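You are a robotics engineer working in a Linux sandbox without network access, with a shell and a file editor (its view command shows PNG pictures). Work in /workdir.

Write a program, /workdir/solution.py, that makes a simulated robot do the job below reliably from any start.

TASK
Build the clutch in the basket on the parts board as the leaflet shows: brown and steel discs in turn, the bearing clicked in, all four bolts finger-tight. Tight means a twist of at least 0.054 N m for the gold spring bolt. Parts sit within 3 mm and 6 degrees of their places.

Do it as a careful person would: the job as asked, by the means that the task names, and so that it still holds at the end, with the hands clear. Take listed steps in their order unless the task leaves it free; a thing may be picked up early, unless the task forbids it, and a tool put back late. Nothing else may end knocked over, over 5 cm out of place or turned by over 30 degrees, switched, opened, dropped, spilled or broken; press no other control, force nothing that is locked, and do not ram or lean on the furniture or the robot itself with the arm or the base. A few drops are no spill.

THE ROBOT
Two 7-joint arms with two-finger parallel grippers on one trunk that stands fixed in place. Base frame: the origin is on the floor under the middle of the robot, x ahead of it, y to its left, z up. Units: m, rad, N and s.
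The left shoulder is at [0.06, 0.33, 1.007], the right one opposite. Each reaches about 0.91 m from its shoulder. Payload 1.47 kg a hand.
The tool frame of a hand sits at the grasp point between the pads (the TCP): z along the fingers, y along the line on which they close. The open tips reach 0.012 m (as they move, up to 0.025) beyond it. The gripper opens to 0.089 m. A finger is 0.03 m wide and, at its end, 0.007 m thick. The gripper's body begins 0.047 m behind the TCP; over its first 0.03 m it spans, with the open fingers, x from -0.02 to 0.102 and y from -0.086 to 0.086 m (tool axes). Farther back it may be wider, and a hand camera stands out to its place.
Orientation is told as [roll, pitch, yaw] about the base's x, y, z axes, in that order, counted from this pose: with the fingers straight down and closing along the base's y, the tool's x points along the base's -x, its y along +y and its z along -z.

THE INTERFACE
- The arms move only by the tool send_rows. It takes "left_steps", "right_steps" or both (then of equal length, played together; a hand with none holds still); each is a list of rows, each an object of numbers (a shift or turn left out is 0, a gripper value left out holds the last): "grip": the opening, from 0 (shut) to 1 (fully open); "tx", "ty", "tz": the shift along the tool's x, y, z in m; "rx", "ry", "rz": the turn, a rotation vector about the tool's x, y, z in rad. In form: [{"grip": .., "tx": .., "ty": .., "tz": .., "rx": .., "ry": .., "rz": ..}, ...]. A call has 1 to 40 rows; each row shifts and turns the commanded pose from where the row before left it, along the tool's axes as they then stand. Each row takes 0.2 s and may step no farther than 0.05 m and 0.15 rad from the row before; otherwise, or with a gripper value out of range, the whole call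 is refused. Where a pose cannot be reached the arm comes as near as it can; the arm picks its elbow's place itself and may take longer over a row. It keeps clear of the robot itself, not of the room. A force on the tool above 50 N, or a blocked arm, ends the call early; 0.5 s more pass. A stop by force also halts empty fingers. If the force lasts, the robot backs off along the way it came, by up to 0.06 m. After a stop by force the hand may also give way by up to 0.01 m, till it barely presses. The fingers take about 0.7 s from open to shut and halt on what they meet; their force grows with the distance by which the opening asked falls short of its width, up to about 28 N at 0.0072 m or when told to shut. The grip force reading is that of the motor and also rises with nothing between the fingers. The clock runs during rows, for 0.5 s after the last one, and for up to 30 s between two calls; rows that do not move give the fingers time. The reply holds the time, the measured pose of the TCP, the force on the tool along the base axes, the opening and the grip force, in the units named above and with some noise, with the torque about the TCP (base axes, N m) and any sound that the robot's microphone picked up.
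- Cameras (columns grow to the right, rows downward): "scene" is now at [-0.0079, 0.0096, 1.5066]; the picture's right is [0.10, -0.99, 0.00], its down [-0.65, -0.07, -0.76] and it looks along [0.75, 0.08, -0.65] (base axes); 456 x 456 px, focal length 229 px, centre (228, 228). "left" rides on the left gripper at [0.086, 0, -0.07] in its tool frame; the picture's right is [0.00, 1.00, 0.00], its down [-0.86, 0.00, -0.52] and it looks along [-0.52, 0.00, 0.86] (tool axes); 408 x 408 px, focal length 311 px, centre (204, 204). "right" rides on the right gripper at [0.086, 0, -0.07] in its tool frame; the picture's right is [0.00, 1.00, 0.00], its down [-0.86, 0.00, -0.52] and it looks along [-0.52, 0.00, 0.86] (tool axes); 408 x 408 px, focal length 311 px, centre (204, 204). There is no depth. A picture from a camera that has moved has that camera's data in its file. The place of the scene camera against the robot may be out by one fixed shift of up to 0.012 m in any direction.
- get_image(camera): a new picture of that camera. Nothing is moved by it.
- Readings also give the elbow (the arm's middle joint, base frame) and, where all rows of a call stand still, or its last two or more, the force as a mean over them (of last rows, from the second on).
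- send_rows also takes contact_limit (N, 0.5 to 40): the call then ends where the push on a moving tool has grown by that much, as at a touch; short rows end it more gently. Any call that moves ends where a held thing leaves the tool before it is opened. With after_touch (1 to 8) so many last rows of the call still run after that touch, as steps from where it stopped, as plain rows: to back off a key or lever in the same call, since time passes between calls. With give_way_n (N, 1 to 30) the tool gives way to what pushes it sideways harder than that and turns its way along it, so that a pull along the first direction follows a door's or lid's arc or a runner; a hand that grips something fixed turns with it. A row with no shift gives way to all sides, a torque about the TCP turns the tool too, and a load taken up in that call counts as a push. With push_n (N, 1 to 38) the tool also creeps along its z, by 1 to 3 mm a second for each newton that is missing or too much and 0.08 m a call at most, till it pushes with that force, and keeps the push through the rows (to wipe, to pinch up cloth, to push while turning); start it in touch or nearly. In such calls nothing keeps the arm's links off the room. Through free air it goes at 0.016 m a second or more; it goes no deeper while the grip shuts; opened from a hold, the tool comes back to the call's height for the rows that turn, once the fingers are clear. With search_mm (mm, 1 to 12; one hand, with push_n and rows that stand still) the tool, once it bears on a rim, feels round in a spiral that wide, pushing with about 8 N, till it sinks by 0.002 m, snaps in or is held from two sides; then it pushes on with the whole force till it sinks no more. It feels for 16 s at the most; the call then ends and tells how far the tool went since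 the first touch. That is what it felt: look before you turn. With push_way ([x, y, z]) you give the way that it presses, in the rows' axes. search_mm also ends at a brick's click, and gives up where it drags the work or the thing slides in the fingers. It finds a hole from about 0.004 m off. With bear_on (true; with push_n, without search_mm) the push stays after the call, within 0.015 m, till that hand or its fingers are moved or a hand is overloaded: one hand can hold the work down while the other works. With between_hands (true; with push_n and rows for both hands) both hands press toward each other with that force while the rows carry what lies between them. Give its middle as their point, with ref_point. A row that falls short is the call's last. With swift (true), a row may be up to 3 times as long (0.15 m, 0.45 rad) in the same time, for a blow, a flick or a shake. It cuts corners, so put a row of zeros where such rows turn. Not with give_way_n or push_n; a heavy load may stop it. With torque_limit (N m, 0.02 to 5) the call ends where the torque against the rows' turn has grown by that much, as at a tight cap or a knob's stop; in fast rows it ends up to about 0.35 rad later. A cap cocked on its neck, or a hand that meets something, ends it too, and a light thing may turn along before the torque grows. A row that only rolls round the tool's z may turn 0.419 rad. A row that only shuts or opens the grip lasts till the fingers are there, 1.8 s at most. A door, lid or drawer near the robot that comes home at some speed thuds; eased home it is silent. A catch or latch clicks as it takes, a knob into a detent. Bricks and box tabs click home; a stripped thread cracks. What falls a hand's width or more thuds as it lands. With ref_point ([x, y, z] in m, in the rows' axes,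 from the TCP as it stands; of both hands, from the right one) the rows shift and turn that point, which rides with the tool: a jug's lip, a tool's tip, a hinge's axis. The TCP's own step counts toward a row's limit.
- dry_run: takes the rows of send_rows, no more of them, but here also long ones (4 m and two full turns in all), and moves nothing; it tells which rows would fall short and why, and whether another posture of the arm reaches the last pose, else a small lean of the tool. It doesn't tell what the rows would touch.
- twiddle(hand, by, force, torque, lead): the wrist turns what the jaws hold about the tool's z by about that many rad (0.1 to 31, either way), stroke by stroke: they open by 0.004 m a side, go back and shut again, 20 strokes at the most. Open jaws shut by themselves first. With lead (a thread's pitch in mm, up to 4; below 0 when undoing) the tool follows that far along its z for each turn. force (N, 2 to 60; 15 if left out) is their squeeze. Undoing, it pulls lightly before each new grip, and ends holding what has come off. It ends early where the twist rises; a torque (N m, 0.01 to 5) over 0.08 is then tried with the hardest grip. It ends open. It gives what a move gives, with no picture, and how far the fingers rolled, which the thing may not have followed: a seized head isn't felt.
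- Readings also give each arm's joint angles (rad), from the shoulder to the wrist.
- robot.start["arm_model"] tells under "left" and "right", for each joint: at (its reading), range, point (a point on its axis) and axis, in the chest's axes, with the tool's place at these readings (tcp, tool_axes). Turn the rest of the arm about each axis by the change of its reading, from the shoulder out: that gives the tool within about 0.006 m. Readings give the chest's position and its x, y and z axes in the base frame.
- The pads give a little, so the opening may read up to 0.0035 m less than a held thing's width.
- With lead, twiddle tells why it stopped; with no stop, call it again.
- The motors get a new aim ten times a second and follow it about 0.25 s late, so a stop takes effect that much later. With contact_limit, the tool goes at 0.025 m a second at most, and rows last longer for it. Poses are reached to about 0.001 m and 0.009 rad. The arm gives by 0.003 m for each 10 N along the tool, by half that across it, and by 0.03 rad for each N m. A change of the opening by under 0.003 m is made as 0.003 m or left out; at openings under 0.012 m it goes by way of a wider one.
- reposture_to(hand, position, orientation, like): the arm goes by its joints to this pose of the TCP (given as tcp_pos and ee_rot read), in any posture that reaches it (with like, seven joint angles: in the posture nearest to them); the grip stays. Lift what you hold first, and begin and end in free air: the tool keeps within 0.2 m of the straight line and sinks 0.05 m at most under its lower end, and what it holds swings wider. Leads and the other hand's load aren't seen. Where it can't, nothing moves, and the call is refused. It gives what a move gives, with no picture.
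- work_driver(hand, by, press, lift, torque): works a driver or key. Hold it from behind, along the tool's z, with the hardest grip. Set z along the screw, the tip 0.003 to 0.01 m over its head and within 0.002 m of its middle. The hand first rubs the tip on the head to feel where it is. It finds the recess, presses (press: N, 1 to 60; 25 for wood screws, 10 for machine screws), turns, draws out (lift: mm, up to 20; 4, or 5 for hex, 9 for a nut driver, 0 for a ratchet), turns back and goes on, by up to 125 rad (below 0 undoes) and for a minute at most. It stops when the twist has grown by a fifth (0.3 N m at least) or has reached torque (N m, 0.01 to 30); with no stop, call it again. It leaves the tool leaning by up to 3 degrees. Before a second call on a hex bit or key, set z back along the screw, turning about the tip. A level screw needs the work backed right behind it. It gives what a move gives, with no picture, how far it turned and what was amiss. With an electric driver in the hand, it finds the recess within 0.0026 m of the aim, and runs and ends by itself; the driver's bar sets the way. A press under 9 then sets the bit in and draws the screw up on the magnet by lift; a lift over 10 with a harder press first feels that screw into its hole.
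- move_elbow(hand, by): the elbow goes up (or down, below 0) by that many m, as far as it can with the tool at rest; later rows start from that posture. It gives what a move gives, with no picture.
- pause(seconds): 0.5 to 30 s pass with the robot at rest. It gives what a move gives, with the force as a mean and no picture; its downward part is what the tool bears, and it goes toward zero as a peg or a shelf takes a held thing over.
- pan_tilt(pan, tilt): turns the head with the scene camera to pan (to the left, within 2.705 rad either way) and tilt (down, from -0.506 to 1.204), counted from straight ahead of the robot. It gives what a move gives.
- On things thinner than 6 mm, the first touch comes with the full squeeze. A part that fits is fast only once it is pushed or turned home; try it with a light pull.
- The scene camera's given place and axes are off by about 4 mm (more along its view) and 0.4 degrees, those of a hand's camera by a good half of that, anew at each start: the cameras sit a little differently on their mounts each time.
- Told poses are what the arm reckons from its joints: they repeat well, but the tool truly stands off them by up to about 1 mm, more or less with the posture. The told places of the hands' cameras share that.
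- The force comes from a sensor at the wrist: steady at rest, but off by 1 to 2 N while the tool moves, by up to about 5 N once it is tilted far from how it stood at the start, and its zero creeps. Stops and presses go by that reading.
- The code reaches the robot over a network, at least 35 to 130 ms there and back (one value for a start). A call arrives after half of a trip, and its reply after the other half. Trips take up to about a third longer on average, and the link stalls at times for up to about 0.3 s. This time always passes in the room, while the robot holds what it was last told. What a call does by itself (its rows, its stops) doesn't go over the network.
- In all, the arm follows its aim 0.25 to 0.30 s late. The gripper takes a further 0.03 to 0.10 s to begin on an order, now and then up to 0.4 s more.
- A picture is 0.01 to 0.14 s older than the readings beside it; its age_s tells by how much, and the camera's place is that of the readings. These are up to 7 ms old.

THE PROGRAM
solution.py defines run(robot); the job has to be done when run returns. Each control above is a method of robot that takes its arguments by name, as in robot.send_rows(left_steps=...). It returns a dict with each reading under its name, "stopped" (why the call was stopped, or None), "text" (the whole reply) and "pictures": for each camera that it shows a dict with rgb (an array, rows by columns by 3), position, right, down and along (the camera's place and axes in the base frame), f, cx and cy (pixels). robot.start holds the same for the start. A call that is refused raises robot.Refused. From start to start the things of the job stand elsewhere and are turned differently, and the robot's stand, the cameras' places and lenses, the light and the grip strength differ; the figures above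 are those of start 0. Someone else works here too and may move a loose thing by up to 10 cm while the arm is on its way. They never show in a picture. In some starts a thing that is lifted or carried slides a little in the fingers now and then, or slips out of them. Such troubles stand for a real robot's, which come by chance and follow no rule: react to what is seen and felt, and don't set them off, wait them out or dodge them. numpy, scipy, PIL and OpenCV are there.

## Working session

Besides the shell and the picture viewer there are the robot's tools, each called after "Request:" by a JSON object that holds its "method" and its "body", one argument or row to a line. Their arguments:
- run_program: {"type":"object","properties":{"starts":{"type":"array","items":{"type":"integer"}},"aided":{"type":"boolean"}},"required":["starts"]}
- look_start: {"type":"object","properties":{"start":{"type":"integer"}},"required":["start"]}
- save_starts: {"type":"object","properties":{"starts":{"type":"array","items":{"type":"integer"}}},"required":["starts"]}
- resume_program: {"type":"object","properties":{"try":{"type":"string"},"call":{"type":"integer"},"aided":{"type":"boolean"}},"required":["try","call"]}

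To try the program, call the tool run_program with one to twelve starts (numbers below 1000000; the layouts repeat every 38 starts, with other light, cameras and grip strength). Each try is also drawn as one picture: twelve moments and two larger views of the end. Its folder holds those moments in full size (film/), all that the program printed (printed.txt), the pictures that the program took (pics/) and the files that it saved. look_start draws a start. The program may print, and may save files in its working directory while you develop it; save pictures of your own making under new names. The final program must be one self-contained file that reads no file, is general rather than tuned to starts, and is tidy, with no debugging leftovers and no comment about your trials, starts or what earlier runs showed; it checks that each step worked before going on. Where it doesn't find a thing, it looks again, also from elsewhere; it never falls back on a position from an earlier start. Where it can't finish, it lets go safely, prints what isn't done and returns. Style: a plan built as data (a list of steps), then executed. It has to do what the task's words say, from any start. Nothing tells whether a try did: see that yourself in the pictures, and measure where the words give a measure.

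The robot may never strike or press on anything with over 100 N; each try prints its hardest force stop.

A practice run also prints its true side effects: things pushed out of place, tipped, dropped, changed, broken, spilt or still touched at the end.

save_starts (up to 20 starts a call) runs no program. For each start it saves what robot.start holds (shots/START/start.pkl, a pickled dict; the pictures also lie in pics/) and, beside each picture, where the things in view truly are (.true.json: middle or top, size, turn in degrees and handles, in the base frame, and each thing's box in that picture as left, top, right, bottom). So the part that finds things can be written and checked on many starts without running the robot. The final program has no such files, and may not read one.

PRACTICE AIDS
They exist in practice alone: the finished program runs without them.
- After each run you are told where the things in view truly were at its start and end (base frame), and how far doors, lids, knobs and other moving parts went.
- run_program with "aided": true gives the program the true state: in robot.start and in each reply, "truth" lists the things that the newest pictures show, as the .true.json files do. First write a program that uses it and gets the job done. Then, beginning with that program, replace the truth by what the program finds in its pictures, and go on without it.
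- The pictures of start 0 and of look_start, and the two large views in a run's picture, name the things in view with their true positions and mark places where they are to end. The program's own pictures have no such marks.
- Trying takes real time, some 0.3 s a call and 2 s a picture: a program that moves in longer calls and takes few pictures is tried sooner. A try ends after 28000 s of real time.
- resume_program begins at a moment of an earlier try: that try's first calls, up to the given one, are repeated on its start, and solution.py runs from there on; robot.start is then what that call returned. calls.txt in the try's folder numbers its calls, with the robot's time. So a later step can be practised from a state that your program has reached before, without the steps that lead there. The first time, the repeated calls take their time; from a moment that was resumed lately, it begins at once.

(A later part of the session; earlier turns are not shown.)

```bash
cd /workdir && cat src/e_edges.py src/f_parts.py src/f_rings.py
```

```text
# --------------------------------------------------------------------------- fitting edges
# An outline is an array of short strokes: a point, the direction of the edge through it, and
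# whether the left side, seen from above, is the brighter (1), the darker (-1) or either (0).

def arc(radius, z, polarity, centre=(0, 0, 0), start=0.0, sweep=2 * np.pi, spacing=2.5 * MM):
    count = max(int(radius * sweep / spacing), 12 if sweep > 6 else 2)
    angles = start + sweep * (np.arange(count) + 0.5) / count
    return np.column_stack([heading(angles) * radius + centre + z * Z, heading(angles + np.pi / 2), [polarity] * count])


def polygon(corners, polarity, spacing=5 * MM):
    sides = np.roll(corners, -1, 0) - corners
    ends = np.cumsum(norm(sides))
    runs = np.arange(spacing / 2, ends[-1], spacing)
    side = np.searchsorted(ends, runs)
    ways = unit(sides[side])
    return np.column_stack([np.array(corners)[side] + sides[side] - ways * (ends[side] - runs)[:, None], ways, [polarity] * len(runs)])


def rectangle(xs, ys, z, polarity, spacing=5 * MM):
    return polygon([(xs[i], ys[j], z) for i, j in ((0, 0), (1, 0), (1, 1), (0, 1))], polarity, spacing)


def placed(outline, where):
    return np.column_stack([carry(where, outline[:, :3]), outline[:, 3:6] @ where[:3, :3].T, outline[:, 6]])


def wall_top(angle):
    """The top face of the piece of the basket's wall that follows the slot at this angle."""
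    edge = np.arcsin(SLOT_HALF / WALL_INSIDE) + DEG
    sides = [arc(radius, WALL_TOP, polarity, start=angle + edge, sweep=45 * DEG - 2 * edge)
             for radius, polarity in ((WALL_OUTSIDE, 1), (WALL_INSIDE, -1))]
    ends = [[*(radius * heading(slot) + side * SLOT_HALF * heading(slot + np.pi / 2) + WALL_TOP * Z), *heading(slot), side]
            for slot, side in ((angle, 1), (angle + 45 * DEG, -1)) for radius in (56.7 * MM, 58.3 * MM)]
    return np.vstack(sides + ends)


MAT_OUTLINE = rectangle((-MAT_HALF, MAT_HALF), (-MAT_HALF, MAT_HALF), 0, -1)
LEAFLET_OUTLINE = polygon([(share * LEAFLET_DEPTH / 2, side * LEAFLET_HALF, share * LEAFLET_HEIGHT)
                           for side, share in ((1, 0), (-1, 0), (-1, 1), (1, 1))], 1, 3 * MM)
LEAFLET_OUTLINE = LEAFLET_OUTLINE[LEAFLET_OUTLINE[:, 2] < 0.12]
BASKET_OUTLINE = np.vstack([wall_top(angle) for angle in np.arange(8) * 45 * DEG]
                           + [arc(radius, POST_TOP, polarity, post) for post in POSTS
                              for radius, polarity in ((POST_HOLE, -1), (POST_RADIUS, 1))])
PLATE_OUTLINE = np.vstack([arc(PLATE.radius, PLATE_FACE + MM, 0, spacing=4 * MM), arc(BOSS_RADIUS, PLATE.length, 1, spacing=1.5 * MM),
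                           arc(BEARING.radius, PLATE.length, -1, spacing=1.5 * MM)]
                          + [arc(CUP_RADIUS, PLATE_FACE, -1, post, spacing=1.5 * MM) for post in POSTS])


def disc_outline(kind, face):
    """The edges of a disc's face at this height; a brown disc's tabs lie along and across its axes."""
    rings = [arc(DISC_OUTSIDE, face, 0), arc(DISC_INSIDE, face, 0)]
    tab = rectangle((DISC_OUTSIDE + MM, kind.radius), (-TAB_HALF, TAB_HALF), face, 0, 1.5 * MM)
    tab = tab[tab[:, 0] > DISC_OUTSIDE + 1.5 * MM]
    return np.vstack(rings + [placed(tab, spin(Z, angle)) for angle in np.arange(8) * 45 * DEG if kind is BROWN])


class Sighting:
    """The strokes of an outline that one picture can show.

    Edges are sought in the picture's brightness, or in the given layers: the first of these has
    to step as the strokes' polarity says, the others may step either way.
    """

    def __init__(self, shot, outline, where, room, layers=None):
        points = carry(where, outline[:, :3])
        sight = points[:, None] + unit(shot.eye - points)[:, None] * np.arange(2, 90, 2)[:, None] * MM
        clear = room.gap(sight).min(1) > -0.7 * MM if room else True
        self.shot, self.outline = shot, outline[shot.shows(shot.project(points)) & clear]
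        self.layers = shot.layers[..., :1] if layers is None else layers

    def strokes(self, where, camera=None):
        """The strokes' pixels, and the normals that point to their left sides."""
        points = carry(where, self.outline[:, :3])
        pixels = self.shot.project(points, camera)
        ahead = self.shot.project(points + MM * self.outline[:, 3:6] @ where[..., :3, :3].swapaxes(-1, -2), camera)
        return pixels, unit(ahead - pixels + 1e-9)[..., ::-1] * (1, -1)

    def steps(self, pixels, normals):
        """How strong an edge of the right sort lies at each of these pixels."""
        step = self.shot.sample(self.layers, pixels + 0.8 * normals) - self.shot.sample(self.layers, pixels - 0.8 * normals)
        first = np.where(self.outline[:, 6], step[..., 0] * self.outline[:, 6], np.abs(step[..., 0]))
        return np.maximum(0, first + norm(step[..., 1:]))

    def merit(self, pixels, normals):
        return np.sqrt(np.minimum(self.steps(pixels, normals), 0.6)).sum(-1)

    def match(self, where, camera, reach):
        """For each stroke the nearby edge: its pixel, its normal and a weight."""
        pixels, normals = self.strokes(where, camera)
        offsets = np.arange(-reach - 0.5, reach + 0.6, 0.5)[:, None]
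        steps = self.steps(pixels + offsets[..., None] * normals, normals)
        peaks = (steps[1:-1] >= steps[:-2]) & (steps[1:-1] > steps[2:])
        best = (peaks * np.sqrt(steps[1:-1]) * np.exp(-0.7 * (offsets[1:-1] / reach) ** 2)).argmax(0)
        before, peak, after = np.take_along_axis(steps, best + np.arange(3)[:, None], 0)
        offset = offsets[1 + best, 0] + 0.25 * (before - after) / np.minimum(before + after - 2 * peak, -1e-6)
        weight = peaks.any(0) * np.clip(peak / 0.1 - 0.2, 0, 1)
        return pixels + np.clip(offset, -reach, reach)[:, None] * normals, normals, weight


def sightings_of(shots, outline, where, room):
    return [Sighting(shot, outline, where, room) for shot in shots]


def nudge(change):
    """A small change of pose: shifts in mm, then turns in degrees."""
    return pose(change[:3] * MM) @ spin(change[3:] * DEG)


def scan(sightings, where, span, swing=0.0, cell=1.0 * MM, lever=50 * MM):
    """The pose, within a shift of span and a turn of swing, whose outline lies on the most edges."""
    shifts = np.array([shift(x, y) for x in ticks(span, cell) for y in ticks(span, cell)])
    best = 0.0, where
    for angle in ticks(swing, cell / lever):
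        poses = where @ shifts @ spin(Z, angle)
        score = sum((sighting.merit(*sighting.strokes(poses)) for sighting in sightings), np.zeros(1))
        if score.max() > best[0]:
            best = score.max(), poses[score.argmax()]
    return best[1]


def fit_edges(sightings, where, play, reaches=(3, 2, 1.5), mount_play=(0,) * 6):
    """Moves a thing till its outline lies on the pictures' edges.

    play tells how far each of the pose's six freedoms may be off (mm and degrees); mount_play
    tells the same of the camera on its mount. Returns the pose, the share of the strokes that
    lie on an edge, and the change of the mount.
    """
    plays = np.array([*play, *mount_play], float)
    freedoms = np.eye(12)[plays > 0]
    stiffness = 4 / plays[plays > 0] ** 2

    def unpack(values):
        return where @ nudge((values @ freedoms)[:6]), nudge((values @ freedoms)[6:])

    def misses(values):
        thing, mount = unpack(values)
        return np.concatenate([((s.shot.project(carry(thing, s.outline[:, :3]), s.shot.camera @ mount) - pixels) * normals).sum(1)
                               for s, (pixels, normals, _) in zip(sightings, matches)])

    values = np.zeros(len(freedoms))
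    if sum(len(sighting.outline) for sighting in sightings) < 10:
        return where, 0.0, np.eye(4)
    for reach in reaches:
        thing, mount = unpack(values)
        matches = [sighting.match(thing, sighting.shot.camera @ mount, reach) for sighting in sightings]
        weights, miss = np.concatenate([weight for _, _, weight in matches]), misses(values)
        slopes = np.array([(misses(values + step) - miss) / 0.01 for step in 0.01 * np.eye(len(values))]).T
        change = np.zeros(len(values))
        for tolerance in np.geomspace(0.9, 0.35, 5) * reach:
            weighted = slopes.T * weights / (1 + ((miss + slopes @ change) / tolerance) ** 2) ** 2
            change = -np.linalg.solve(weighted @ slopes + np.diag(stiffness), weighted @ miss + stiffness * values)
        values = values + change
    thing, mount = unpack(values)
    return thing, float(np.mean((np.abs(misses(values)) < 0.8) & (weights > 0.2))), mount


# --------------------------------------------------------------------------- finding parts by colour and shape

def colour_map(shot, kind):
    """How much each pixel has the colour of this kind of part, from 0 to 1."""
    warm, cool, green = shot.hues()
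    if kind is SPRING:
        return ramp(warm, 0.15, 0.5) * ramp(cool, -0.2, -0.1)
    if kind is SEAL:
        return ramp(cool, 0.38, 0.62) * ramp(warm, -0.15, -0.25)
    if kind is BEARING:
        return np.maximum(ramp(cool, 0.28, 0.4) * ramp(warm, 0.1, 0.0), colour_map(shot, PLATE))
    if kind is BROWN:
        return ramp(warm, 0.03, 0.13) * ramp(cool, 0.02, -0.08)
    around = np.float32(cv2.medianBlur(np.uint8(np.minimum(green, 255)), 71))
    if kind is BOLT:
        yellow = ramp(cool + 1.2 * np.clip(warm, -0.12, 0.15), -0.08, -0.24) * ramp(warm, -0.24, -0.18)
        glare = ramp(green / around, 1.25, 1.5) * ramp(green, 170, 210) * ramp(cool, 0.17, 0.08)
        return np.maximum(yellow, glare) * ramp(green, 18, 30)
    if kind is PIN:
        dark = ramp(green / around, 0.8, 0.3)
        neutral = ramp(warm, -0.27, -0.18) * ramp(warm, 0.3, 0.15) * ramp(cool + 0.13 * dark, 0.08, 0.19)
        return neutral * ramp(green / around, 1.7, 1.4)
    return ramp(np.hypot(warm + 0.13, cool - 0.23), 0.17, 0.09) * ramp(green, 45, 65)


def solid_map(shot, kind):
    """The colour map with its specks taken out and its gaps and holes filled."""
    colour = colour_map(shot, kind) * shot.free
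    brush = cv2.getStructuringElement(cv2.MORPH_ELLIPSE, (5, 5))
    if kind in (SPRING, SEAL):
        colour = cv2.morphologyEx(colour, cv2.MORPH_CLOSE, brush, iterations=2)
    filled = np.zeros(colour.shape, np.uint8)
    for outline in cv2.findContours(np.uint8(colour > 0.5), cv2.RETR_EXTERNAL, cv2.CHAIN_APPROX_NONE)[0]:
        if len(outline) < 330 or kind is PLATE:
            cv2.drawContours(filled, [outline], 0, 1, -1)
    return cv2.morphologyEx(np.maximum(colour, cv2.erode(filled, brush[1:4, 1:4])), cv2.MORPH_OPEN, brush)


def silhouette(shot, shape, where):
    """Strokes, in the part's frame, round the outline that a shape shows in a picture."""
    pixels = shot.project(carry(where, shape.reshape(-1, 3))).reshape(len(shape), -1, 2)
    hulls = [cv2.convexHull(np.float32(rims), clockwise=True, returnPoints=False)[:, 0] for rims in pixels]
    strokes = np.vstack([polygon(rims[hull], 1, 0.8 * MM) for rims, hull in zip(shape, hulls)])
    spots, bare = shot.project(carry(where, strokes[:, :3])), True
    for rims, hull in zip(pixels, hulls):
        normals = unit(np.roll(rims[hull], -1, 0) - rims[hull] + 1e-12)[:, ::-1] * (-1, 1)
        bare = bare & ((spots @ normals.T - (rims[hull] * normals).sum(1)).max(1) > -0.1)
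    return strokes[bare]


def meeting_point(shots, pixels, near):
    """The point nearest to the rays through these pixels, drawn a little toward a guess."""
    across = [np.eye(3) - np.outer(ray, ray) for ray in (shot.ray(pixel) for shot, pixel in zip(shots, pixels))]
    pull = np.diag([0, 0, 0.01])
    return np.linalg.solve(sum(across) + pull, sum(a @ shot.eye for a, shot in zip(across, shots)) + pull @ near)


def along_axis(middle, axis, kind):
    """The pose, with a level y axis, of a part with this middle and axis."""
    return aligned(middle - unit(axis) * kind.length / 2, axis, np.cross(Z - 1e-6 * X, axis))


class Patch:
    """The colour of one kind of part in one picture."""

    def __init__(self, shot, kind):
        self.shot, self.kind, self.shape, self.solid = shot, kind, kind.rims(32), solid_map(shot, kind)
        trust = {BOLT: 0.4, PIN: 0.25, BEARING: 0.4}.get(kind, 1.0)  # in the colour, as against plain edges
        self.layers = np.dstack([trust * 0.6 * cv2.GaussianBlur(self.solid, None, 1.0), (1 - trust) * shot.layers])

    def in_view(self, where):
        return self.kind is not SEAL or unit(self.shot.eye - where[:3, 3]) @ where[:3, 2] > 0.3

    def sighting(self, where, room):
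        return Sighting(self.shot, silhouette(self.shot, self.shape, where), where, room, self.layers)

    def overlap(self, where):
        """The share that the part's silhouette and its colour have in common."""
        drawn = np.zeros(self.solid.shape, np.uint8)
        for rims in self.shot.project(carry(where, self.shape)):
            cv2.fillConvexPoly(drawn, cv2.convexHull(np.int32(np.round(rims.clip(-999, 999)))), 1)
        near = cv2.dilate(drawn, np.ones((11, 11))) * self.shot.free
        return (self.solid * drawn * near).sum() / ((np.maximum(self.solid, drawn) * near).sum() + 1)


class Study:
    """Close pictures of one small part, for working out how it lies."""

    def __init__(self, kind, shots, room):
        self.kind, self.shots, self.room = kind, shots, room
        self.patches = [Patch(shot, kind) for shot in shots] + [Patch(shot, SEAL) for shot in shots if kind is BEARING]

    def sightings(self, where):
        return [patch.sighting(where, self.room) for patch in self.patches if patch.in_view(where)]

    def overlap(self, where):
        return np.array([patch.overlap(where) for patch in self.patches if patch.in_view(where)])

    def settle(self, where, reach):
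        """Shifts a pose so that its silhouette fits best in each picture; also gives a score."""
        offsets = np.array(list(itertools.product(range(-reach, reach + 1), repeat=2)))[:, None]
        middle, score, spots = Part(self.kind, where).middle, 0.0, []
        for shot in self.shots:
            sightings = [patch.sighting(where, None) for patch in self.patches if patch.shot is shot and patch.in_view(where)]
            merits = np.mean([sighting.merit(pixels + offsets, normals) / max(len(pixels), 20)
                              for sighting in sightings for pixels, normals in [sighting.strokes(where)]], 0)
            spots.append(shot.project(middle) + offsets[merits.argmax(), 0])
            score += merits.max()
        return score, moved(where, meeting_point(self.shots, spots, middle) - middle)

    def refine(self, where, play):
        for reaches in (3, 2), (2, 1.5):
            where = fit_edges(self.sightings(where), where, play, reaches)[0]
        return where

    def score(self, where):
        """How well a pose agrees with the edges, the colour and with resting on something."""
        edges = np.mean([s.merit(*s.strokes(where)) / max(len(s.outline), 20) for s in self.sightings(where)])
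        rims = carry(where, self.kind.rims().reshape(-1, 3))
        sunk, afloat = -self.room.gap(rims, -3).min(), self.room.gap(rims, 3).min()
        return edges + 0.15 * self.overlap(where).mean() - 0.02 * np.clip(max(sunk, afloat) / MM - 1, 0, 4)

    def centred(self, middle):
        """The middle of the patch of colour that is nearest to a point."""
        spots = []
        for shot in self.shots:
            solid = sum(patch.solid for patch in self.patches if patch.shot is shot)
            pixels, spot = np.argwhere(solid > 0.5)[:, ::-1], shot.project(middle)
            for spread in np.array([12, 12, 10, 8, 8]) * MM * shot.focal / norm(middle - shot.eye):
                weights = np.exp(-0.5 * (norm(pixels - spot) / spread) ** 2)
                spot = (weights @ pixels + spot) / (weights.sum() + 1)
            spots.append(spot)
        return meeting_point(self.shots, spots, middle)

    def any_pose(self, near):
        """The pose of the part, however it lies; the pictures have to be from different sides."""
        centred = self.centred(near)
        fits = self.fits_at(near) + (self.fits_at(centred) if norm(centred - near) > 4 * MM else [])
        return self.at_rest(max(fits, key=lambda fit: fit[0])[1])

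    def fits_at(self, middle):
        """Poses of all tilts near a point, each with its score."""
        fits = []
        for tilt in np.arange(0, 91 if self.kind in (SPRING, BEARING) else 181, 30) * DEG:
            azimuths = np.linspace(0, 2 * np.pi, round(1 + 14 * np.sin(tilt)), endpoint=False)
            guesses = [self.settle(along_axis(middle, Z * np.cos(tilt) + heading(azimuth) * np.sin(tilt), self.kind), 8)
                       for azimuth in azimuths]
            for _, where in sorted(guesses, key=lambda guess: -guess[0])[:2]:
                where = self.refine(where, (4, 4, 4, 20, 20, 0))
                fits.append((self.score(where), where))
            if len(azimuths) == 1:
                where = self.refine(guesses[0][1], (4, 4, 4, 0, 0, 0))
                fits.append((self.score(where) + 0.015, where))
        return fits

    def at_rest(self, where):
        """A pose set straight, where it nearly stands or lies and there is nothing to lean on."""
        tilt, middle = tilt_of(where), Part(self.kind, where).middle
        straight = np.round(tilt / (90 * DEG)) * 90 * DEG
        lying = 0 < straight < np.pi
        if abs(tilt - straight) > (13 if lying else 16) * DEG or (lying and self.kind in (BOLT, BEARING)):
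            return where
        axis = Z * np.cos(straight) + unit(where[:3, 2] * (1, 1, 0) + 1e-9 * X) * np.sin(straight)
        rested = self.room.resting(self.kind, along_axis(middle, axis, self.kind))
        rims = carry(rested, self.kind.rims().reshape(-1, 3))
        upper = rims[rims[:, 2] > rims[:, 2].min() + 5 * MM]
        if abs(Part(self.kind, rested).middle - middle)[2] > 5 * MM or (self.kind is BOLT and self.room.gap(upper, 2).min() < 3.5 * MM):
            return where
        return self.refine(rested, (0.8, 3, 3, 5, 0, 0) if lying else (3, 3, 0.8, 0, 0, 0))

    def agrees(self, where):
        return self.overlap(where).min() > 0.4 and self.score(where) > 0.3


def patches_of(shot, kind, room):
    """Where a picture shows a patch of this kind's colour and size: points and their likelihoods."""
    solid = solid_map(shot, kind)
    _, labels, stats, centres = cv2.connectedComponentsWithStats(np.uint8(solid > 0.5))
    blue = colour_map(shot, SEAL)
    foreign = 1.0 - shot.free + (kind is PIN) * (blue + colour_map(shot, SPRING))
    for label in np.flatnonzero(stats[1:, 4] > 15) + 1:
        sight = shot.eye + shot.ray(centres[label]) * np.arange(0.05, 0.6, 0.002)[:, None]
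        point = sight[np.argmax(room.gap(sight) < 0.5 * kind.length)]
        excess = np.log(stats[label, 4] * (norm(point - shot.eye) / shot.focal / MM) ** 2 / kind.patch)
        patch = np.uint8(labels == label)
        _, sides, _ = cv2.minAreaRect(cv2.findNonZero(patch))
        near, around = (cv2.dilate(patch, np.ones((size, size))) > 0 for size in (7, 17))
        fit = np.exp(-2 * excess ** 2) * solid[patch > 0].mean() * ramp(foreign[near].mean(), 0.07, 0.02)
        fit *= ramp(stats[label, 4] / np.prod(np.add(sides, 1)), 0.3, 0.65) * ramp(min(sides) / max(sides), 0.15, 0.45)
        if kind is BEARING:
            fit *= ramp(blue[patch > 0].mean(), -0.05, 0.1)
        if kind is PIN:
            fit *= ramp(shot.layers[around & ~near, 0].mean() - shot.layers[patch > 0, 0].mean(), -0.1, 0.25)
        yield point, fit


def spot_parts(shots, kind, bench):
    """The places, likeliest first, at which the pictures agree on a part of this kind."""
    room, shots = bench.with_only().heights(), [shot.without_fitted(kind) for shot in shots]
    patches = [(point, fit) for shot in shots for point, fit in patches_of(shot, kind, room)
               if fit > 0.1 and bench.is_open(point, kind)]
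    spots = []
    while patches:
        lead = max(patches, key=lambda patch: patch[1])[0]
        points, fits = zip(*[patch for patch in patches if norm(patch[0] - lead) < kind.radius + 8 * MM])
        patches = [patch for patch in patches if norm(patch[0] - lead) >= kind.radius + 8 * MM]
        middle = np.average(points, 0, fits)
        witnesses = sum(shot.shows(shot.project(middle + circle(kind.radius + 3 * MM))).all() for shot in shots)
        spots.append((sum(fits) / (max(witnesses, len(fits)) + 0.3), middle))
    return sorted(spots, key=lambda spot: -spot[0])


# --------------------------------------------------------------------------- finding a disc that has gone astray

RING_OUTLINE = np.vstack([arc(radius, 0, 0, spacing=2.5 * MM) for radius in (DISC_OUTSIDE, DISC_INSIDE + 0.5 * MM)])


class EdgeWays:
    """A picture's edges, sorted by the direction in which they run, without those of known rings."""

    COUNT = 12

    def __init__(self, shot, rings):
        self.shot, free = shot, shot.free.copy()
        cv2.polylines(free, [np.int32(np.round(shot.project(ring))) for ring in rings], True, 0, 3)
        slopes = [cv2.Sobel(shot.layers * np.float32([1, 1.5, 1.5]), -1, *axis) for axis in ((1, 0), (0, 1))]
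        edges = free * (cv2.Canny(*[np.int16(500 * slope) for slope in slopes], 60, 100, L2gradient=True) > 0)
        across = np.angle(((slopes[0] + 1j * slopes[1]) ** 2).sum(-1)) / 2
        ways = [np.float32(edges * ramp(np.abs(wrapped(across - k * np.pi / self.COUNT, np.pi)), 26 * DEG, 12 * DEG))
                for k in range(self.COUNT)]
        self.fine, self.coarse = (np.array([self.above_clutter(cv2.dilate(way, np.ones((size, size)))) for way in ways]) for size in (3, 5))

    @staticmethod
    def above_clutter(way):
        return way - cv2.GaussianBlur(way, None, 9)

    def way_of(self, normals):
        return np.round(np.arctan2(normals[..., 1], normals[..., 0]) / np.pi * self.COUNT).astype(int) % self.COUNT

    def support(self, poses, ways):
        """For each pose of a ring, the share of its outline that lies on edges, and how open it looks."""
        pixels, ahead = (self.shot.project(carry(poses, RING_OUTLINE[:, :3] + by * RING_OUTLINE[:, 3:6])) for by in (0, MM))
        columns, rows = np.moveaxis(np.round(pixels).astype(int).clip(0, ways.shape[1] - 1), -1, 0)
        found = ways[self.way_of((ahead - pixels)[..., ::-1] * (-1, 1)), rows, columns]
        return found.mean(1), np.abs((poses[:, :3, 2] * unit(self.shot.eye - poses[:, :3, 3])).sum(1))

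    def guesses(self, nearest, farthest, count=6):
        """Poses of a disc's middle plane that would make it show as one of the picture's ellipses."""
        shot, size = self.shot, len(self.coarse[0]) // 2
        halves = [np.pad(np.int16(100 * way[::2, ::2]), 50) for way in self.coarse]
        shapes, scores, choices = [], np.zeros((size, size), np.int16), np.zeros((size, size), int)
        for distance, squash in itertools.product(np.geomspace(nearest, farthest, 12), np.linspace(1, 0.4, 11)):
            for turn in np.linspace(0, np.pi, round(1 + 45 * (1 - squash)), endpoint=False):
                outline = placed(RING_OUTLINE[::3], spin(Z, turn) @ spin(X, np.arccos(squash)))
                cells = np.round(50 + outline[:, :2] * shot.focal / distance / 2).astype(int)
                score = np.zeros_like(scores)
                for way, (column, row) in zip(self.way_of(outline[:, 4:2:-1] * (-1, 1)), cells):
                    score += halves[way][row:row + size, column:column + size]
                choices[score > scores] = len(shapes)
                scores = np.maximum(score, scores)
                shapes.append((distance, np.arccos(squash), turn))
        for _ in range(count):
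            row, column = np.unravel_index(scores.argmax(), scores.shape)
            cv2.circle(scores, (int(column), int(row)), 4, 0, -1)
            (distance, slant, turn), ray = shapes[choices[row, column]], shot.ray((2 * column, 2 * row))
            facing = aligned(shot.eye + ray * distance / (ray @ shot.camera[:3, 2]) ** 2, ray, shot.camera[:3, 1])
            yield from (facing @ spin(Z, turn) @ spin(X, side * slant) for side in (-1, 1))


def find_rings(shots, near, bench, guesses=()):
    """Poses of the middle planes of what may be a stray disc near a point, each with its likelihood."""
    known = [carry(part.pose, circle(radius, count=48)) for part in bench.loose if part.kind.hole and part.known
             for radius in (DISC_INSIDE, DISC_OUTSIDE)]
    known += [carry(bench.basket, circle(radius, top, 48)) for radius, top in
              ((HUB_INSIDE, HUB_TOP), (HUB_OUTSIDE, HUB_TOP), (WALL_INSIDE, WALL_TOP), (WALL_OUTSIDE, WALL_TOP))]
    views, random = [EdgeWays(shot, known) for shot in shots], np.random.default_rng(0)

    def likelihood(poses, views, fine=False):
        supports, openness = np.stack([view.support(poses, view.fine if fine else view.coarse) for view in views], 1)
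        sunk = carry(poses, RING_OUTLINE[:, :3])[..., 2].min(1) < bench.board[2, 3] + TABLE_TOP - 12 * MM
        return (supports * openness).sum(0) / np.maximum(openness.sum(0), 0.3 * len(views)) - 0.2 * sunk

    def climb(where, views, spreads):
        for spread in spreads:
            changes = random.normal(size=(150, 2, 3)) * spread * np.arange(150)[:, None, None] ** 0.5 / 10
            turns = np.tile(np.eye(4), (150, 1, 1))
            turns[:, :3, :3] = Rotation.from_rotvec(changes[:, 1] * DEG).as_matrix()
            poses = moved(where @ turns, changes[:, 0] * MM)
            where = poses[likelihood(poses, views, spread < 1.5).argmax()]
        return where

    starts = list(guesses)
    for view in views:
        distance = norm(near - view.shot.eye)
        for where in view.guesses(max(distance - 0.09, 0.19), distance + 0.08):
            where = climb(where, [view], (5, 3))
            slid = np.array([moved(where, unit(where[:3, 3] - view.shot.eye) * by) for by in ticks(20 * MM, 2 * MM)])
            starts.append(slid[likelihood(slid, views).argmax()])
    poses = np.array([climb(where, views, (4, 4, 3, 2, 1, 1)) for where in starts])
    return sorted(zip(poses, likelihood(poses, views, True)), key=lambda ring: -ring[1])
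```

```bash
cd /workdir && cat src/g_grips.py src/h_eyes.py
```

```text
# --------------------------------------------------------------------------- choosing grips

STEEPEST_HAND = 62 * DEG
HOVER = shift(z=-55 * MM)  # from a gripping pose back to where the camera has the part in view
LET_GO = 4.5 * MM  # by how much the fingers open in the basket
RESTAGE_COST = 4.0


@dataclass(frozen=True, eq=False)
class Grip:
    tool: np.ndarray  # the tool's pose in the part's frame
    width: float
    opening: float  # of the fingers, when they come down round the part
    lean: float = 0.0  # of the tool against the part's axis
    cost: float = 0.0
    give: float = 3.5 * MM  # by how much the width may come out less


def inset(tools, points, width):
    """How far inside the outline of the pads each point is, seen along the line on which they close."""
    local = carry(inverse(tools), points)
    return np.minimum(PAD_HALF - np.abs(local[..., 0]), tip_reach(width) - local[..., 2])


@functools.cache
def grips_of(kind):
    """The ways in which the pads can take a part by one of its handles and touch nothing wider."""
    grips, most = [], {PLATE: 30, BEARING: 45, SPRING: 90}.get(kind, 165)
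    for low, high, radius in kind.body[list(kind.handles)]:
        length, width = high - low, 2 * radius
        heights = [low + length / 2] + [high - 6 * MM] * int(length > 0.02)
        depths = (3 * MM, 5.5 * MM) if length > 0.02 else np.arange(5) * 1.3 * MM
        wider = [edge_points(np.array([-1, 1]) * np.sqrt(r ** 2 - radius ** 2), (0, 0), (a, b), MM)
                 for a, b, r in kind.body if r > radius]
        for lean, height, depth, offset in itertools.product(ticks(most, 15) * DEG, heights, depths, (0, -7, 7, -11, 11)):
            tool = shift(z=height) @ spin(Y, lean) @ pose(axes=HAND_DOWN) @ shift(offset * MM, 0, depth - tip_reach(width))
            insets = inset(tool, np.linspace(low, high, 20)[:, None] * Z, width)
            contact, bite = (insets > 0.6 * MM).mean() * length, np.quantile(insets, 1 - 1.7 * MM / length)
            if bite > MM and all(inset(tool, points, width).max() < -1.2 * MM for points in wider):
                cost = 1.5 * ramp(contact, 7 * MM, 2 * MM) + 4 * ramp(bite, 4 * MM, MM) ** 2 + 0.5 * (offset / 11) ** 2
                grips.append(Grip(tool, width, kind.opening, lean, cost))
    return grips


def symmetries_of(kind):
    """The turns that leave a part as it is."""
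    rolls = [spin(Z, angle * DEG) for angle in range(0, 360, 90 if kind is PLATE else 15)]
    flip = shift(z=kind.length) @ spin(Y, np.pi)
    return np.array(rolls + [flip @ roll for roll in rolls if kind is SPRING])


def nearest_alike(where, like, kind):
    """The same placing of a part as where, turned as nearly as it can be like another pose."""
    if kind is PLATE:
        return min(where @ symmetries_of(kind), key=lambda turned: norm(rotation_vector(inverse(like) @ turned)))
    axis = where[:3, 2] * np.sign(where[:3, 2] @ like[:3, 2])
    return aligned(Part(kind, where).middle - axis * kind.length / 2, axis, like[:3, 1])


@dataclass
class Reach:
    """For each arm and grip, the best tool pose at which a part has a certain pose, and its cost."""
    where: np.ndarray
    costs: np.ndarray
    tools: np.ndarray


@dataclass
class Move:
    arm: Arm
    grip: Grip
    start: np.ndarray  # the part's pose as it is taken
    end: np.ndarray = None  # and as it is let go; None if any free spot will do
    settled: np.ndarray = None  # where it then comes to lie; None if that is its goal


class Planner:
    """Finds the arm, the grip and, if need be, a stop on the table that bring a part to a goal."""

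    def __init__(self, arms, bench, part, failures=()):
        self.arms, self.bench, self.part, self.kind = arms, bench, part, part.kind
        self.failures = failures  # tool poses at which the fingers failed to get the part
        self.room = bench.heights(without=part)
        self.grips = grips_of(part.kind)
        self.quality = np.array([grip.cost for grip in self.grips])
        self.leans = np.array([grip.lean for grip in self.grips])

    def stance_costs(self, tools):
        """For each arm, what it costs to bring the hand down to each of these tool poses."""
        gaps = np.minimum(self.room.gap(carry(tools, body_points(self.kind.opening)), 8).min(1),
                          self.room.hand_gap(tools @ HOVER, self.kind.opening, 3))
        costs = np.where(gaps < 6 * MM, np.inf, ramp(gaps, 20 * MM, 6 * MM)) + 1.5 * ((np.pi - tilt_of(tools)) / STEEPEST_HAND) ** 2
        for failed in self.failures:
            likeness = np.abs(tools[:, :3, 1] @ failed[:3, 1]) * (tools[:, :3, 2] @ failed[:3, 2])
            costs += 3 * ramp(likeness, 0.8, 0.97) * (norm((tools - failed)[:, :3, 3]) < 0.03)
        return np.array([costs + arm.chain.solve(tools, self.room)[1] for arm in self.arms])

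    def finger_costs(self, tools, opening):
        """What it costs that the open fingers pass close by other things."""
        points = carry(tools, finger_points(opening))
        return sum(0.9 * ramp(self.room.gap(points, berth).min(-1), 0.7 * MM, -1.5 * MM) for berth in (2, 4))

    def reach(self, where, slack=0.0, opening=None):
        """Rates all grips on the part at a pose, or at up to slack above it."""
        kind, room = self.kind, self.room
        turned = where @ symmetries_of(kind)
        if tilt_of(where) > 25 * DEG and tilt_of(where) < 155 * DEG:
            turned = turned[np.abs(turned[:, 2, 1]) < 0.3]
        tools = turned[None] @ np.array([grip.tool for grip in self.grips])[:, None]
        costs = np.where(np.pi - tilt_of(tools) < STEEPEST_HAND, 0.0, np.inf)
        widths = np.array([grip.width for grip in self.grips])
        for width in set(widths):
            which = np.nonzero(np.isfinite(costs) & (widths == width)[:, None])
            spread = width + opening if opening else kind.opening
            gaps = room.finger_gap(tools[which], spread, 0)
            raised = np.maximum(0, 0.8 * MM - gaps)
            tools[which] = moved(tools[which], np.minimum(raised, slack)[:, None] * Z)
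            costs[which] += np.where(raised > slack, np.inf, 1.5 * raised / (slack + MM))
            which = np.nonzero(np.isfinite(costs) & (widths == width)[:, None])
            costs[which] += self.finger_costs(tools[which], spread)

        families = sorted(set(self.leans))
        family = np.searchsorted(families, self.leans)
        totals = np.full((len(self.arms), len(families), len(turned)), np.inf)
        best = np.array([np.where(family == f, costs.T + self.quality, np.inf).argmin(1) for f in range(len(families))])
        f, r = np.nonzero(np.isfinite(costs[best, np.arange(len(turned))]) & (family[best] == np.arange(len(families))[:, None]))
        if len(f):
            totals[:, f, r] = self.stance_costs(tools[best[f, r], r])
        costs = costs + totals[:, family]
        return Reach(where, costs.min(2), tools[np.arange(len(self.grips)), costs.argmin(2)])

    def stops(self):
        """Ways to let the part go on a free spot, each rated as it then lies and as it is let go."""
        kind, stops = self.kind, []
        for spot, azimuth in itertools.product(self.bench.free_spots(kind, self.room), np.arange(0, 360, 60)):
            def lying(tilt):
                axis = Z * np.cos(tilt * DEG) + heading(yaw_of(self.bench.board) + azimuth * DEG) * np.sin(tilt * DEG)
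                return self.room.resting(kind, along_axis(spot, axis, kind))

            for rest, releases in kind.rests:
                if rest or not azimuth:
                    settled = self.reach(lying(rest))
                stops += [(settled, self.reach(lying(tilt), 3 * MM), abs(tilt - rest) / 8) for tilt in releases if tilt or not azimuth]
        return stops

    def next_move(self, goal, slack):
        """The next move of the part on its way to a goal, or to up to slack above it."""
        pick, fit = self.reach(self.part.pose), self.reach(goal, slack, LET_GO)
        options = [(fit.costs + (self.leans / (25 * DEG)) ** 2, fit, None)]
        if (pick.costs + self.quality + options[0][0]).min() > RESTAGE_COST + 1.5:
            for _ in range(3):
                to_go = np.min([costs for costs, _, _ in options], 0) + self.quality
                options[1:] = [(release.costs + risk + RESTAGE_COST + (settled.costs + to_go).min(), release, settled.where)
                               for settled, release, risk in self.stops]
        totals = np.array([costs for costs, _, _ in options]) + pick.costs + self.quality
        for index in np.argsort(totals, axis=None)[:200]:
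            option, a, g = np.unravel_index(index, totals.shape)
            arm, (_, release, settled) = self.arms[a], options[option]
            tools = np.array([pick.tools[a, g], release.tools[a, g]])
            if np.isfinite(totals[option, a, g]) and self.is_in_reach(arm, tools):
                return Move(arm, self.grips[g], *(tools @ inverse(self.grips[g].tool)), settled)
        return self.rough_move()

    def is_in_reach(self, arm, tools):
        return np.isfinite(arm.chain.solve(np.vstack([tools, tools @ HOVER]), self.room)[1]).all()

    def rough_move(self):
        """Any way at all to get the part between the fingers, so as to carry it to a better place."""
        part, grips = self.part, []
        rims = carry(part.pose, part.kind.rims().reshape(-1, 3))
        for yaw, pitch in itertools.product(np.arange(0, 360, 15) * DEG, ticks(54, 18) * DEG):
            across = (rims - part.middle) @ heading(yaw + np.pi / 2)
            width, opening = np.ptp(across), np.ptp(across) + 5 * MM
            sides = rims[across < across.min() + MM], rims[across > across.max() - MM]
            centred = level(*part.middle, yaw) @ shift(y=across.min() + width / 2) @ spin(Y, pitch) @ pose(axes=HAND_DOWN)
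            tools = np.array([centred @ shift(x, 0, z - tip_reach(min(width, FULL_OPENING)))
                              for x in ticks(16 * MM, 4 * MM) for z in ticks(9 * MM, 1.5 * MM)])
            if opening < FULL_OPENING:
                bites = np.min([inset(tools, side, width).max(1) for side in sides], 0)
                skew = norm(np.cross(sides[0].mean(0) - sides[1].mean(0), centred[:3, 1]))
                costs = np.where((bites > 0) & (self.room.finger_gap(tools, opening, 0) > 0.5 * MM),
                                 4 * ramp(bites, 5 * MM, 0) ** 2 + self.finger_costs(tools, opening) + skew / (5 * MM), np.inf)
                grips.append(Grip(inverse(part.pose) @ tools[costs.argmin()], width, opening, cost=costs.min(), give=width - 2 * MM))
        tools = part.pose @ np.array([grip.tool for grip in grips]).reshape(-1, 4, 4)
        totals = self.stance_costs(tools) + [grip.cost for grip in grips]
        for a, g in zip(*np.unravel_index(np.argsort(totals, axis=None)[:50], totals.shape)):
            if np.isfinite(totals[a, g]) and self.is_in_reach(self.arms[a], tools[g, None]):
                return Move(self.arms[a], grips[g], part.pose)
        raise Setback(f"no grip takes the {self.kind.name} from where it lies")


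# --------------------------------------------------------------------------- looking round

SMALL_PARTS = {PLATE: 1, BEARING: 1, SPRING: 4, BOLT: 4, PIN: 1}
SURVEY = [(x, y, 0.28, 70) for x, y in ((-0.08, -0.33), (0.11, -0.33), (0.11, -0.13), (-0.08, -0.13), (-0.10, 0.06), (0.11, 0.06))]
SEARCH = [(x, y, 0.22, 58) for x, y in ((0, 0), (0.16, 0.05), (0.16, -0.1), (0.2, -0.26), (0.15, -0.44), (0, -0.25),
                                        (-0.08, -0.44), (-0.16, -0.27), (-0.16, -0.1), (-0.14, 0.07))]


class Worker:
    """The robot with what it knows of the bench: finds things and measures them."""

    def __init__(self, robot):
        self.robot, self.readings = robot, dict(robot.start)
        self.bench = Bench(level(0.6, 0.1, MAT_HEIGHT))
        self.both = [Arm(robot, side, self.readings, self.bench) for side in ("left", "right")]
        self.arms = []  # those whose cameras are calibrated
        self.active = None

    def use(self, arm):
        """Makes room for one arm to work."""
        if arm is not self.active:
            for other in self.both:
                if other is not arm:
                    other.park()
            self.active = arm
        return arm

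    def easiest(self, rate, arms=None):
        """Of the arms, the one for which rate(arm) gives the least cost: arm, tool pose, posture."""
        rated = [(*rate(arm), arm) for arm in arms or self.arms]
        cost, tool, angles, arm = min(rated, key=lambda option: option[0] + 1.5 * (option[3] is not self.active))
        if np.isinf(cost):
            raise Setback("no arm reaches where it is needed")
        return self.use(arm), tool, angles

    def look(self, target, distance, elevation, unlike=(), arms=None):
        """Takes a picture of a point, from another side than the given pictures."""
        eyes = [shot.eye for shot in unlike]
        arm, tool, angles = self.easiest(lambda arm: arm.view_of(target, distance, elevation * DEG, eyes), arms)
        arm.travel(tool, angles, FULL_OPENING)
        return arm.shoot()

    def find_board(self):
        """Finds the board roughly with the scene camera, turning the head if it must."""
        for pan, tilt in (None, None), (0.2, 0.8), (0.7, 0.8), (-0.4, 0.8):
            if pan is not None:
                self.robot.pan_tilt(pan=pan, tilt=tilt)
            shot = Shot(self.robot.get_image(camera="scene")["pictures"]["scene"])
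            board, match = match_pattern([shot], woodiness, board_pattern, np.array([0.6, 0.1, MAT_HEIGHT]), 0.6,
                                         ticks(75 * DEG, 5 * DEG), 8 * MM)
            if match > 0.5:
                return self.bench.set_board(board)
        raise Setback("the parts board isn't in sight")

    def calibrate(self, arm):
        """Finds how a hand's camera sits on its mount, by rolling the wrist over the basket."""
        bench = self.bench
        target = bench.basket[:3, 3] + 0.04 * Z
        outward, tilts = unit((target - arm.chain.shoulder) * (1, 1, 0)), np.arange(0, 50, 5)[:, None] * DEG
        tools = [aligned(target - 0.09 * way, way, np.cross(outward, Z)) for way in outward * np.sin(tilts) - Z * np.cos(tilts)]
        cost, tool, angles = arm.best_of(np.array(tools), 3 * tilts[:, 0])
        if np.isinf(cost):
            return []
        shots, sense = [], np.sign(arm.chain.axes[6] @ arm.chain.tool_axes[:, 2])
        for wrist in np.linspace(2.4, -2.4, 5) * np.copysign(1, arm.angles[6]):
            goal = tool @ spin(Z, sense * (wrist - angles[6]))
            if bench.heights().hand_gap(goal[None], FULL_OPENING, 6)[0] > 12 * MM:
                self.use(arm).travel(goal, np.append(angles[:6], wrist), FULL_OPENING)
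                shots.append(arm.shoot())
        if len(shots) < 3:
            return []
        board, _ = match_pattern(shots, woodiness, mat_pattern, bench.board[:3, 3], 0.04, yaw_of(bench.board) + ticks(8 * DEG, DEG), 2 * MM)
        for outline, play, reaches in (MAT_OUTLINE, 10, (10, 5, 3, 2)), (np.vstack([MAT_OUTLINE, BASKET_OUTLINE]), 3, (3, 2, 1.5, 1.5)):
            sightings = sightings_of(shots, outline, board, Bench(board).heights())
            board, share, change = fit_edges(sightings, board, (play, play, 1, 0.3, 0.3, 2), reaches, (3, 3, 3, 0.4, 0.4, 0.4))
            arm.mount = arm.mount @ change
        if share < 0.55:
            arm.mount = np.eye(4)
            raise Setback(f"the {arm.side} camera doesn't show the basket clearly")
        bench.set_board(level(*board[:3, 3], yaw_of(board)))
        ring = carry(bench.board, np.array([point for point in circle(0.115, BOARD_TOP, 100) if point[1] < 0.1]))
        colours = np.vstack([shot.sample(shot.rgb, shot.project(ring))[shot.shows(shot.project(ring))] for shot in shots]) + 4
        arm.wood = np.median(np.log(colours[:, ::2] / colours[:, 1:2]), 0)
        return shots

    def get_bearings(self, _):
        """Finds board, leaflet and parts, and calibrates the hands' cameras."""
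        self.find_board()
        shots = [shot for arm in self.both for shot in self.calibrate(arm)]
        self.arms = [arm for arm in self.both if any(shot.arm is arm for shot in shots)]
        if not self.arms:
            raise Setback("no arm reaches the basket")
        self.find_leaflet(shots)
        views = self.tour(SURVEY)
        self.find_leaflet(shots + views)
        self.note_parts(views)

    def find_leaflet(self, shots):
        board = self.bench.board
        where, match = match_pattern(shots, paleness, leaflet_pattern, (board @ shift(0.2, 0, TABLE_TOP))[:3, 3], 0.09,
                                     yaw_of(board) + ticks(24 * DEG, 2 * DEG), 5 * MM)
        if match > 0.6:
            papers = [cv2.GaussianBlur(paper_map(shot), None, 1.0)[..., None] * (0.5, 0) for shot in shots]
            sightings = [Sighting(shot, LEAFLET_OUTLINE, where, None, paper) for shot, paper in zip(shots, papers)]
            where = scan(sightings, where, 0.04, 5 * DEG, 3 * MM, LEAFLET_HALF)
            self.bench.leaflet = fit_edges(sightings, where, (4, 4, 0, 0, 0, 1.5), (5, 3, 2))[0]

    def tour(self, views):
        """Pictures of points of the board, as far as the arms reach."""
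        shots = []
        for x, y, distance, elevation in views:
            with contextlib.suppress(Setback):
                shots.append(self.look((self.bench.board @ shift(x, y))[:3, 3], distance, elevation))
        return shots

    def note_parts(self, shots):
        """Notes where the pictures show small parts."""
        bench = self.bench
        bench.loose = [part for part in bench.loose if part.kind not in SMALL_PARTS]
        for kind, count in SMALL_PARTS.items():
            missing = count - sum(part.kind is kind for part in bench.fitted)
            for rank, (likelihood, middle) in enumerate(spot_parts(shots, kind, bench)):
                if missing and (rank < missing + 1 or likelihood > 0.2):
                    bench.loose.append(Part(kind, pose(middle - kind.length / 2 * Z)))

    def find(self, kind):
        """A loose part of this kind, with its pose measured from close by."""
        for views in None, SURVEY, SEARCH:
            if views:
                self.note_parts(self.tour(views))
            for part in [part for part in self.bench.loose if part.kind is kind]:
                with contextlib.suppress(Setback):
                    if self.inspect(part):
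                        return part
                self.bench.loose.remove(part)
        raise Setback(f"no {kind.name} is to be seen")

    def inspect(self, part):
        """Works out from two close pictures how a part lies; False if they don't show it."""
        shots = [self.look(part.middle, 0.17, 55).without_fitted(part.kind)]
        for elevation in 38, 60:
            shots.append(self.look(part.middle, 0.17, elevation, shots, [shots[0].arm]).without_fitted(part.kind))
            for earlier in shots[:-1]:
                where = self.make_out(part, [earlier, shots[-1]])
                if where is not None:
                    part.pose, part.shots = where, [earlier, shots[-1]]
                    return True
        return False

    def make_out(self, part, shots):
        room = self.bench.heights(without=part)
        if part.kind is PLATE:
            where = room.resting(PLATE, pose(part.middle))
            where = scan(sightings_of(shots, PLATE_OUTLINE, where, None), where, 12 * MM, 45 * DEG, 1.5 * MM, 27 * MM)
            return self.measure_plate(shots, where)
        study = Study(part.kind, shots, room)
        where = study.any_pose(part.middle)
        return where if study.agrees(where) else None

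    def measure_plate(self, shots, where):
        """The plate's pose, from near the given one; None if the pictures don't show it there."""
        room = self.bench.with_only(Part(PLATE, where)).heights()
        where, share, _ = fit_edges(sightings_of(shots, PLATE_OUTLINE, where, room), where, (3, 3, 2, 1, 1, 5), (5, 3, 2, 1.5))
        return where if share > 0.35 else None

    def confirm(self, part, shot):
        """Measures a part once more with the picture that the hand takes just before it grips."""
        shots = [other for other in part.shots if other.arm is shot.arm] + [shot]
        if part.kind is PLATE:
            where = self.measure_plate([shot], part.pose)
        else:
            room = self.bench.heights(without=part)
            study = Study(part.kind, shots, room)
            where = study.at_rest(study.refine(study.settle(part.pose, 6)[1], (3, 3, 3, 4, 4, 0)))
            where = where if Study(part.kind, [shot], room).agrees(where) else None
        if where is None:
            raise Setback(f"the {part.kind.name} is no longer where it was")
        return where

    def measure_basket(self, shot):
        """Measures the basket as the arm of this picture sees it in its present posture."""
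        bench, room = self.bench, self.bench.heights()
        where = bench.basket
        for span in 0, 12 * MM:
            sightings = sightings_of([shot], BASKET_OUTLINE, where, room)
            where = scan(sightings, where, span, span / 0.08)
            found, share, _ = fit_edges(sightings, where, (3, 3, 1.5, 0, 0, 2), (5, 3, 2, 1.5))
            if share > 0.45:
                bench.basket = found
                return
        raise Setback("the basket isn't where it was")
```

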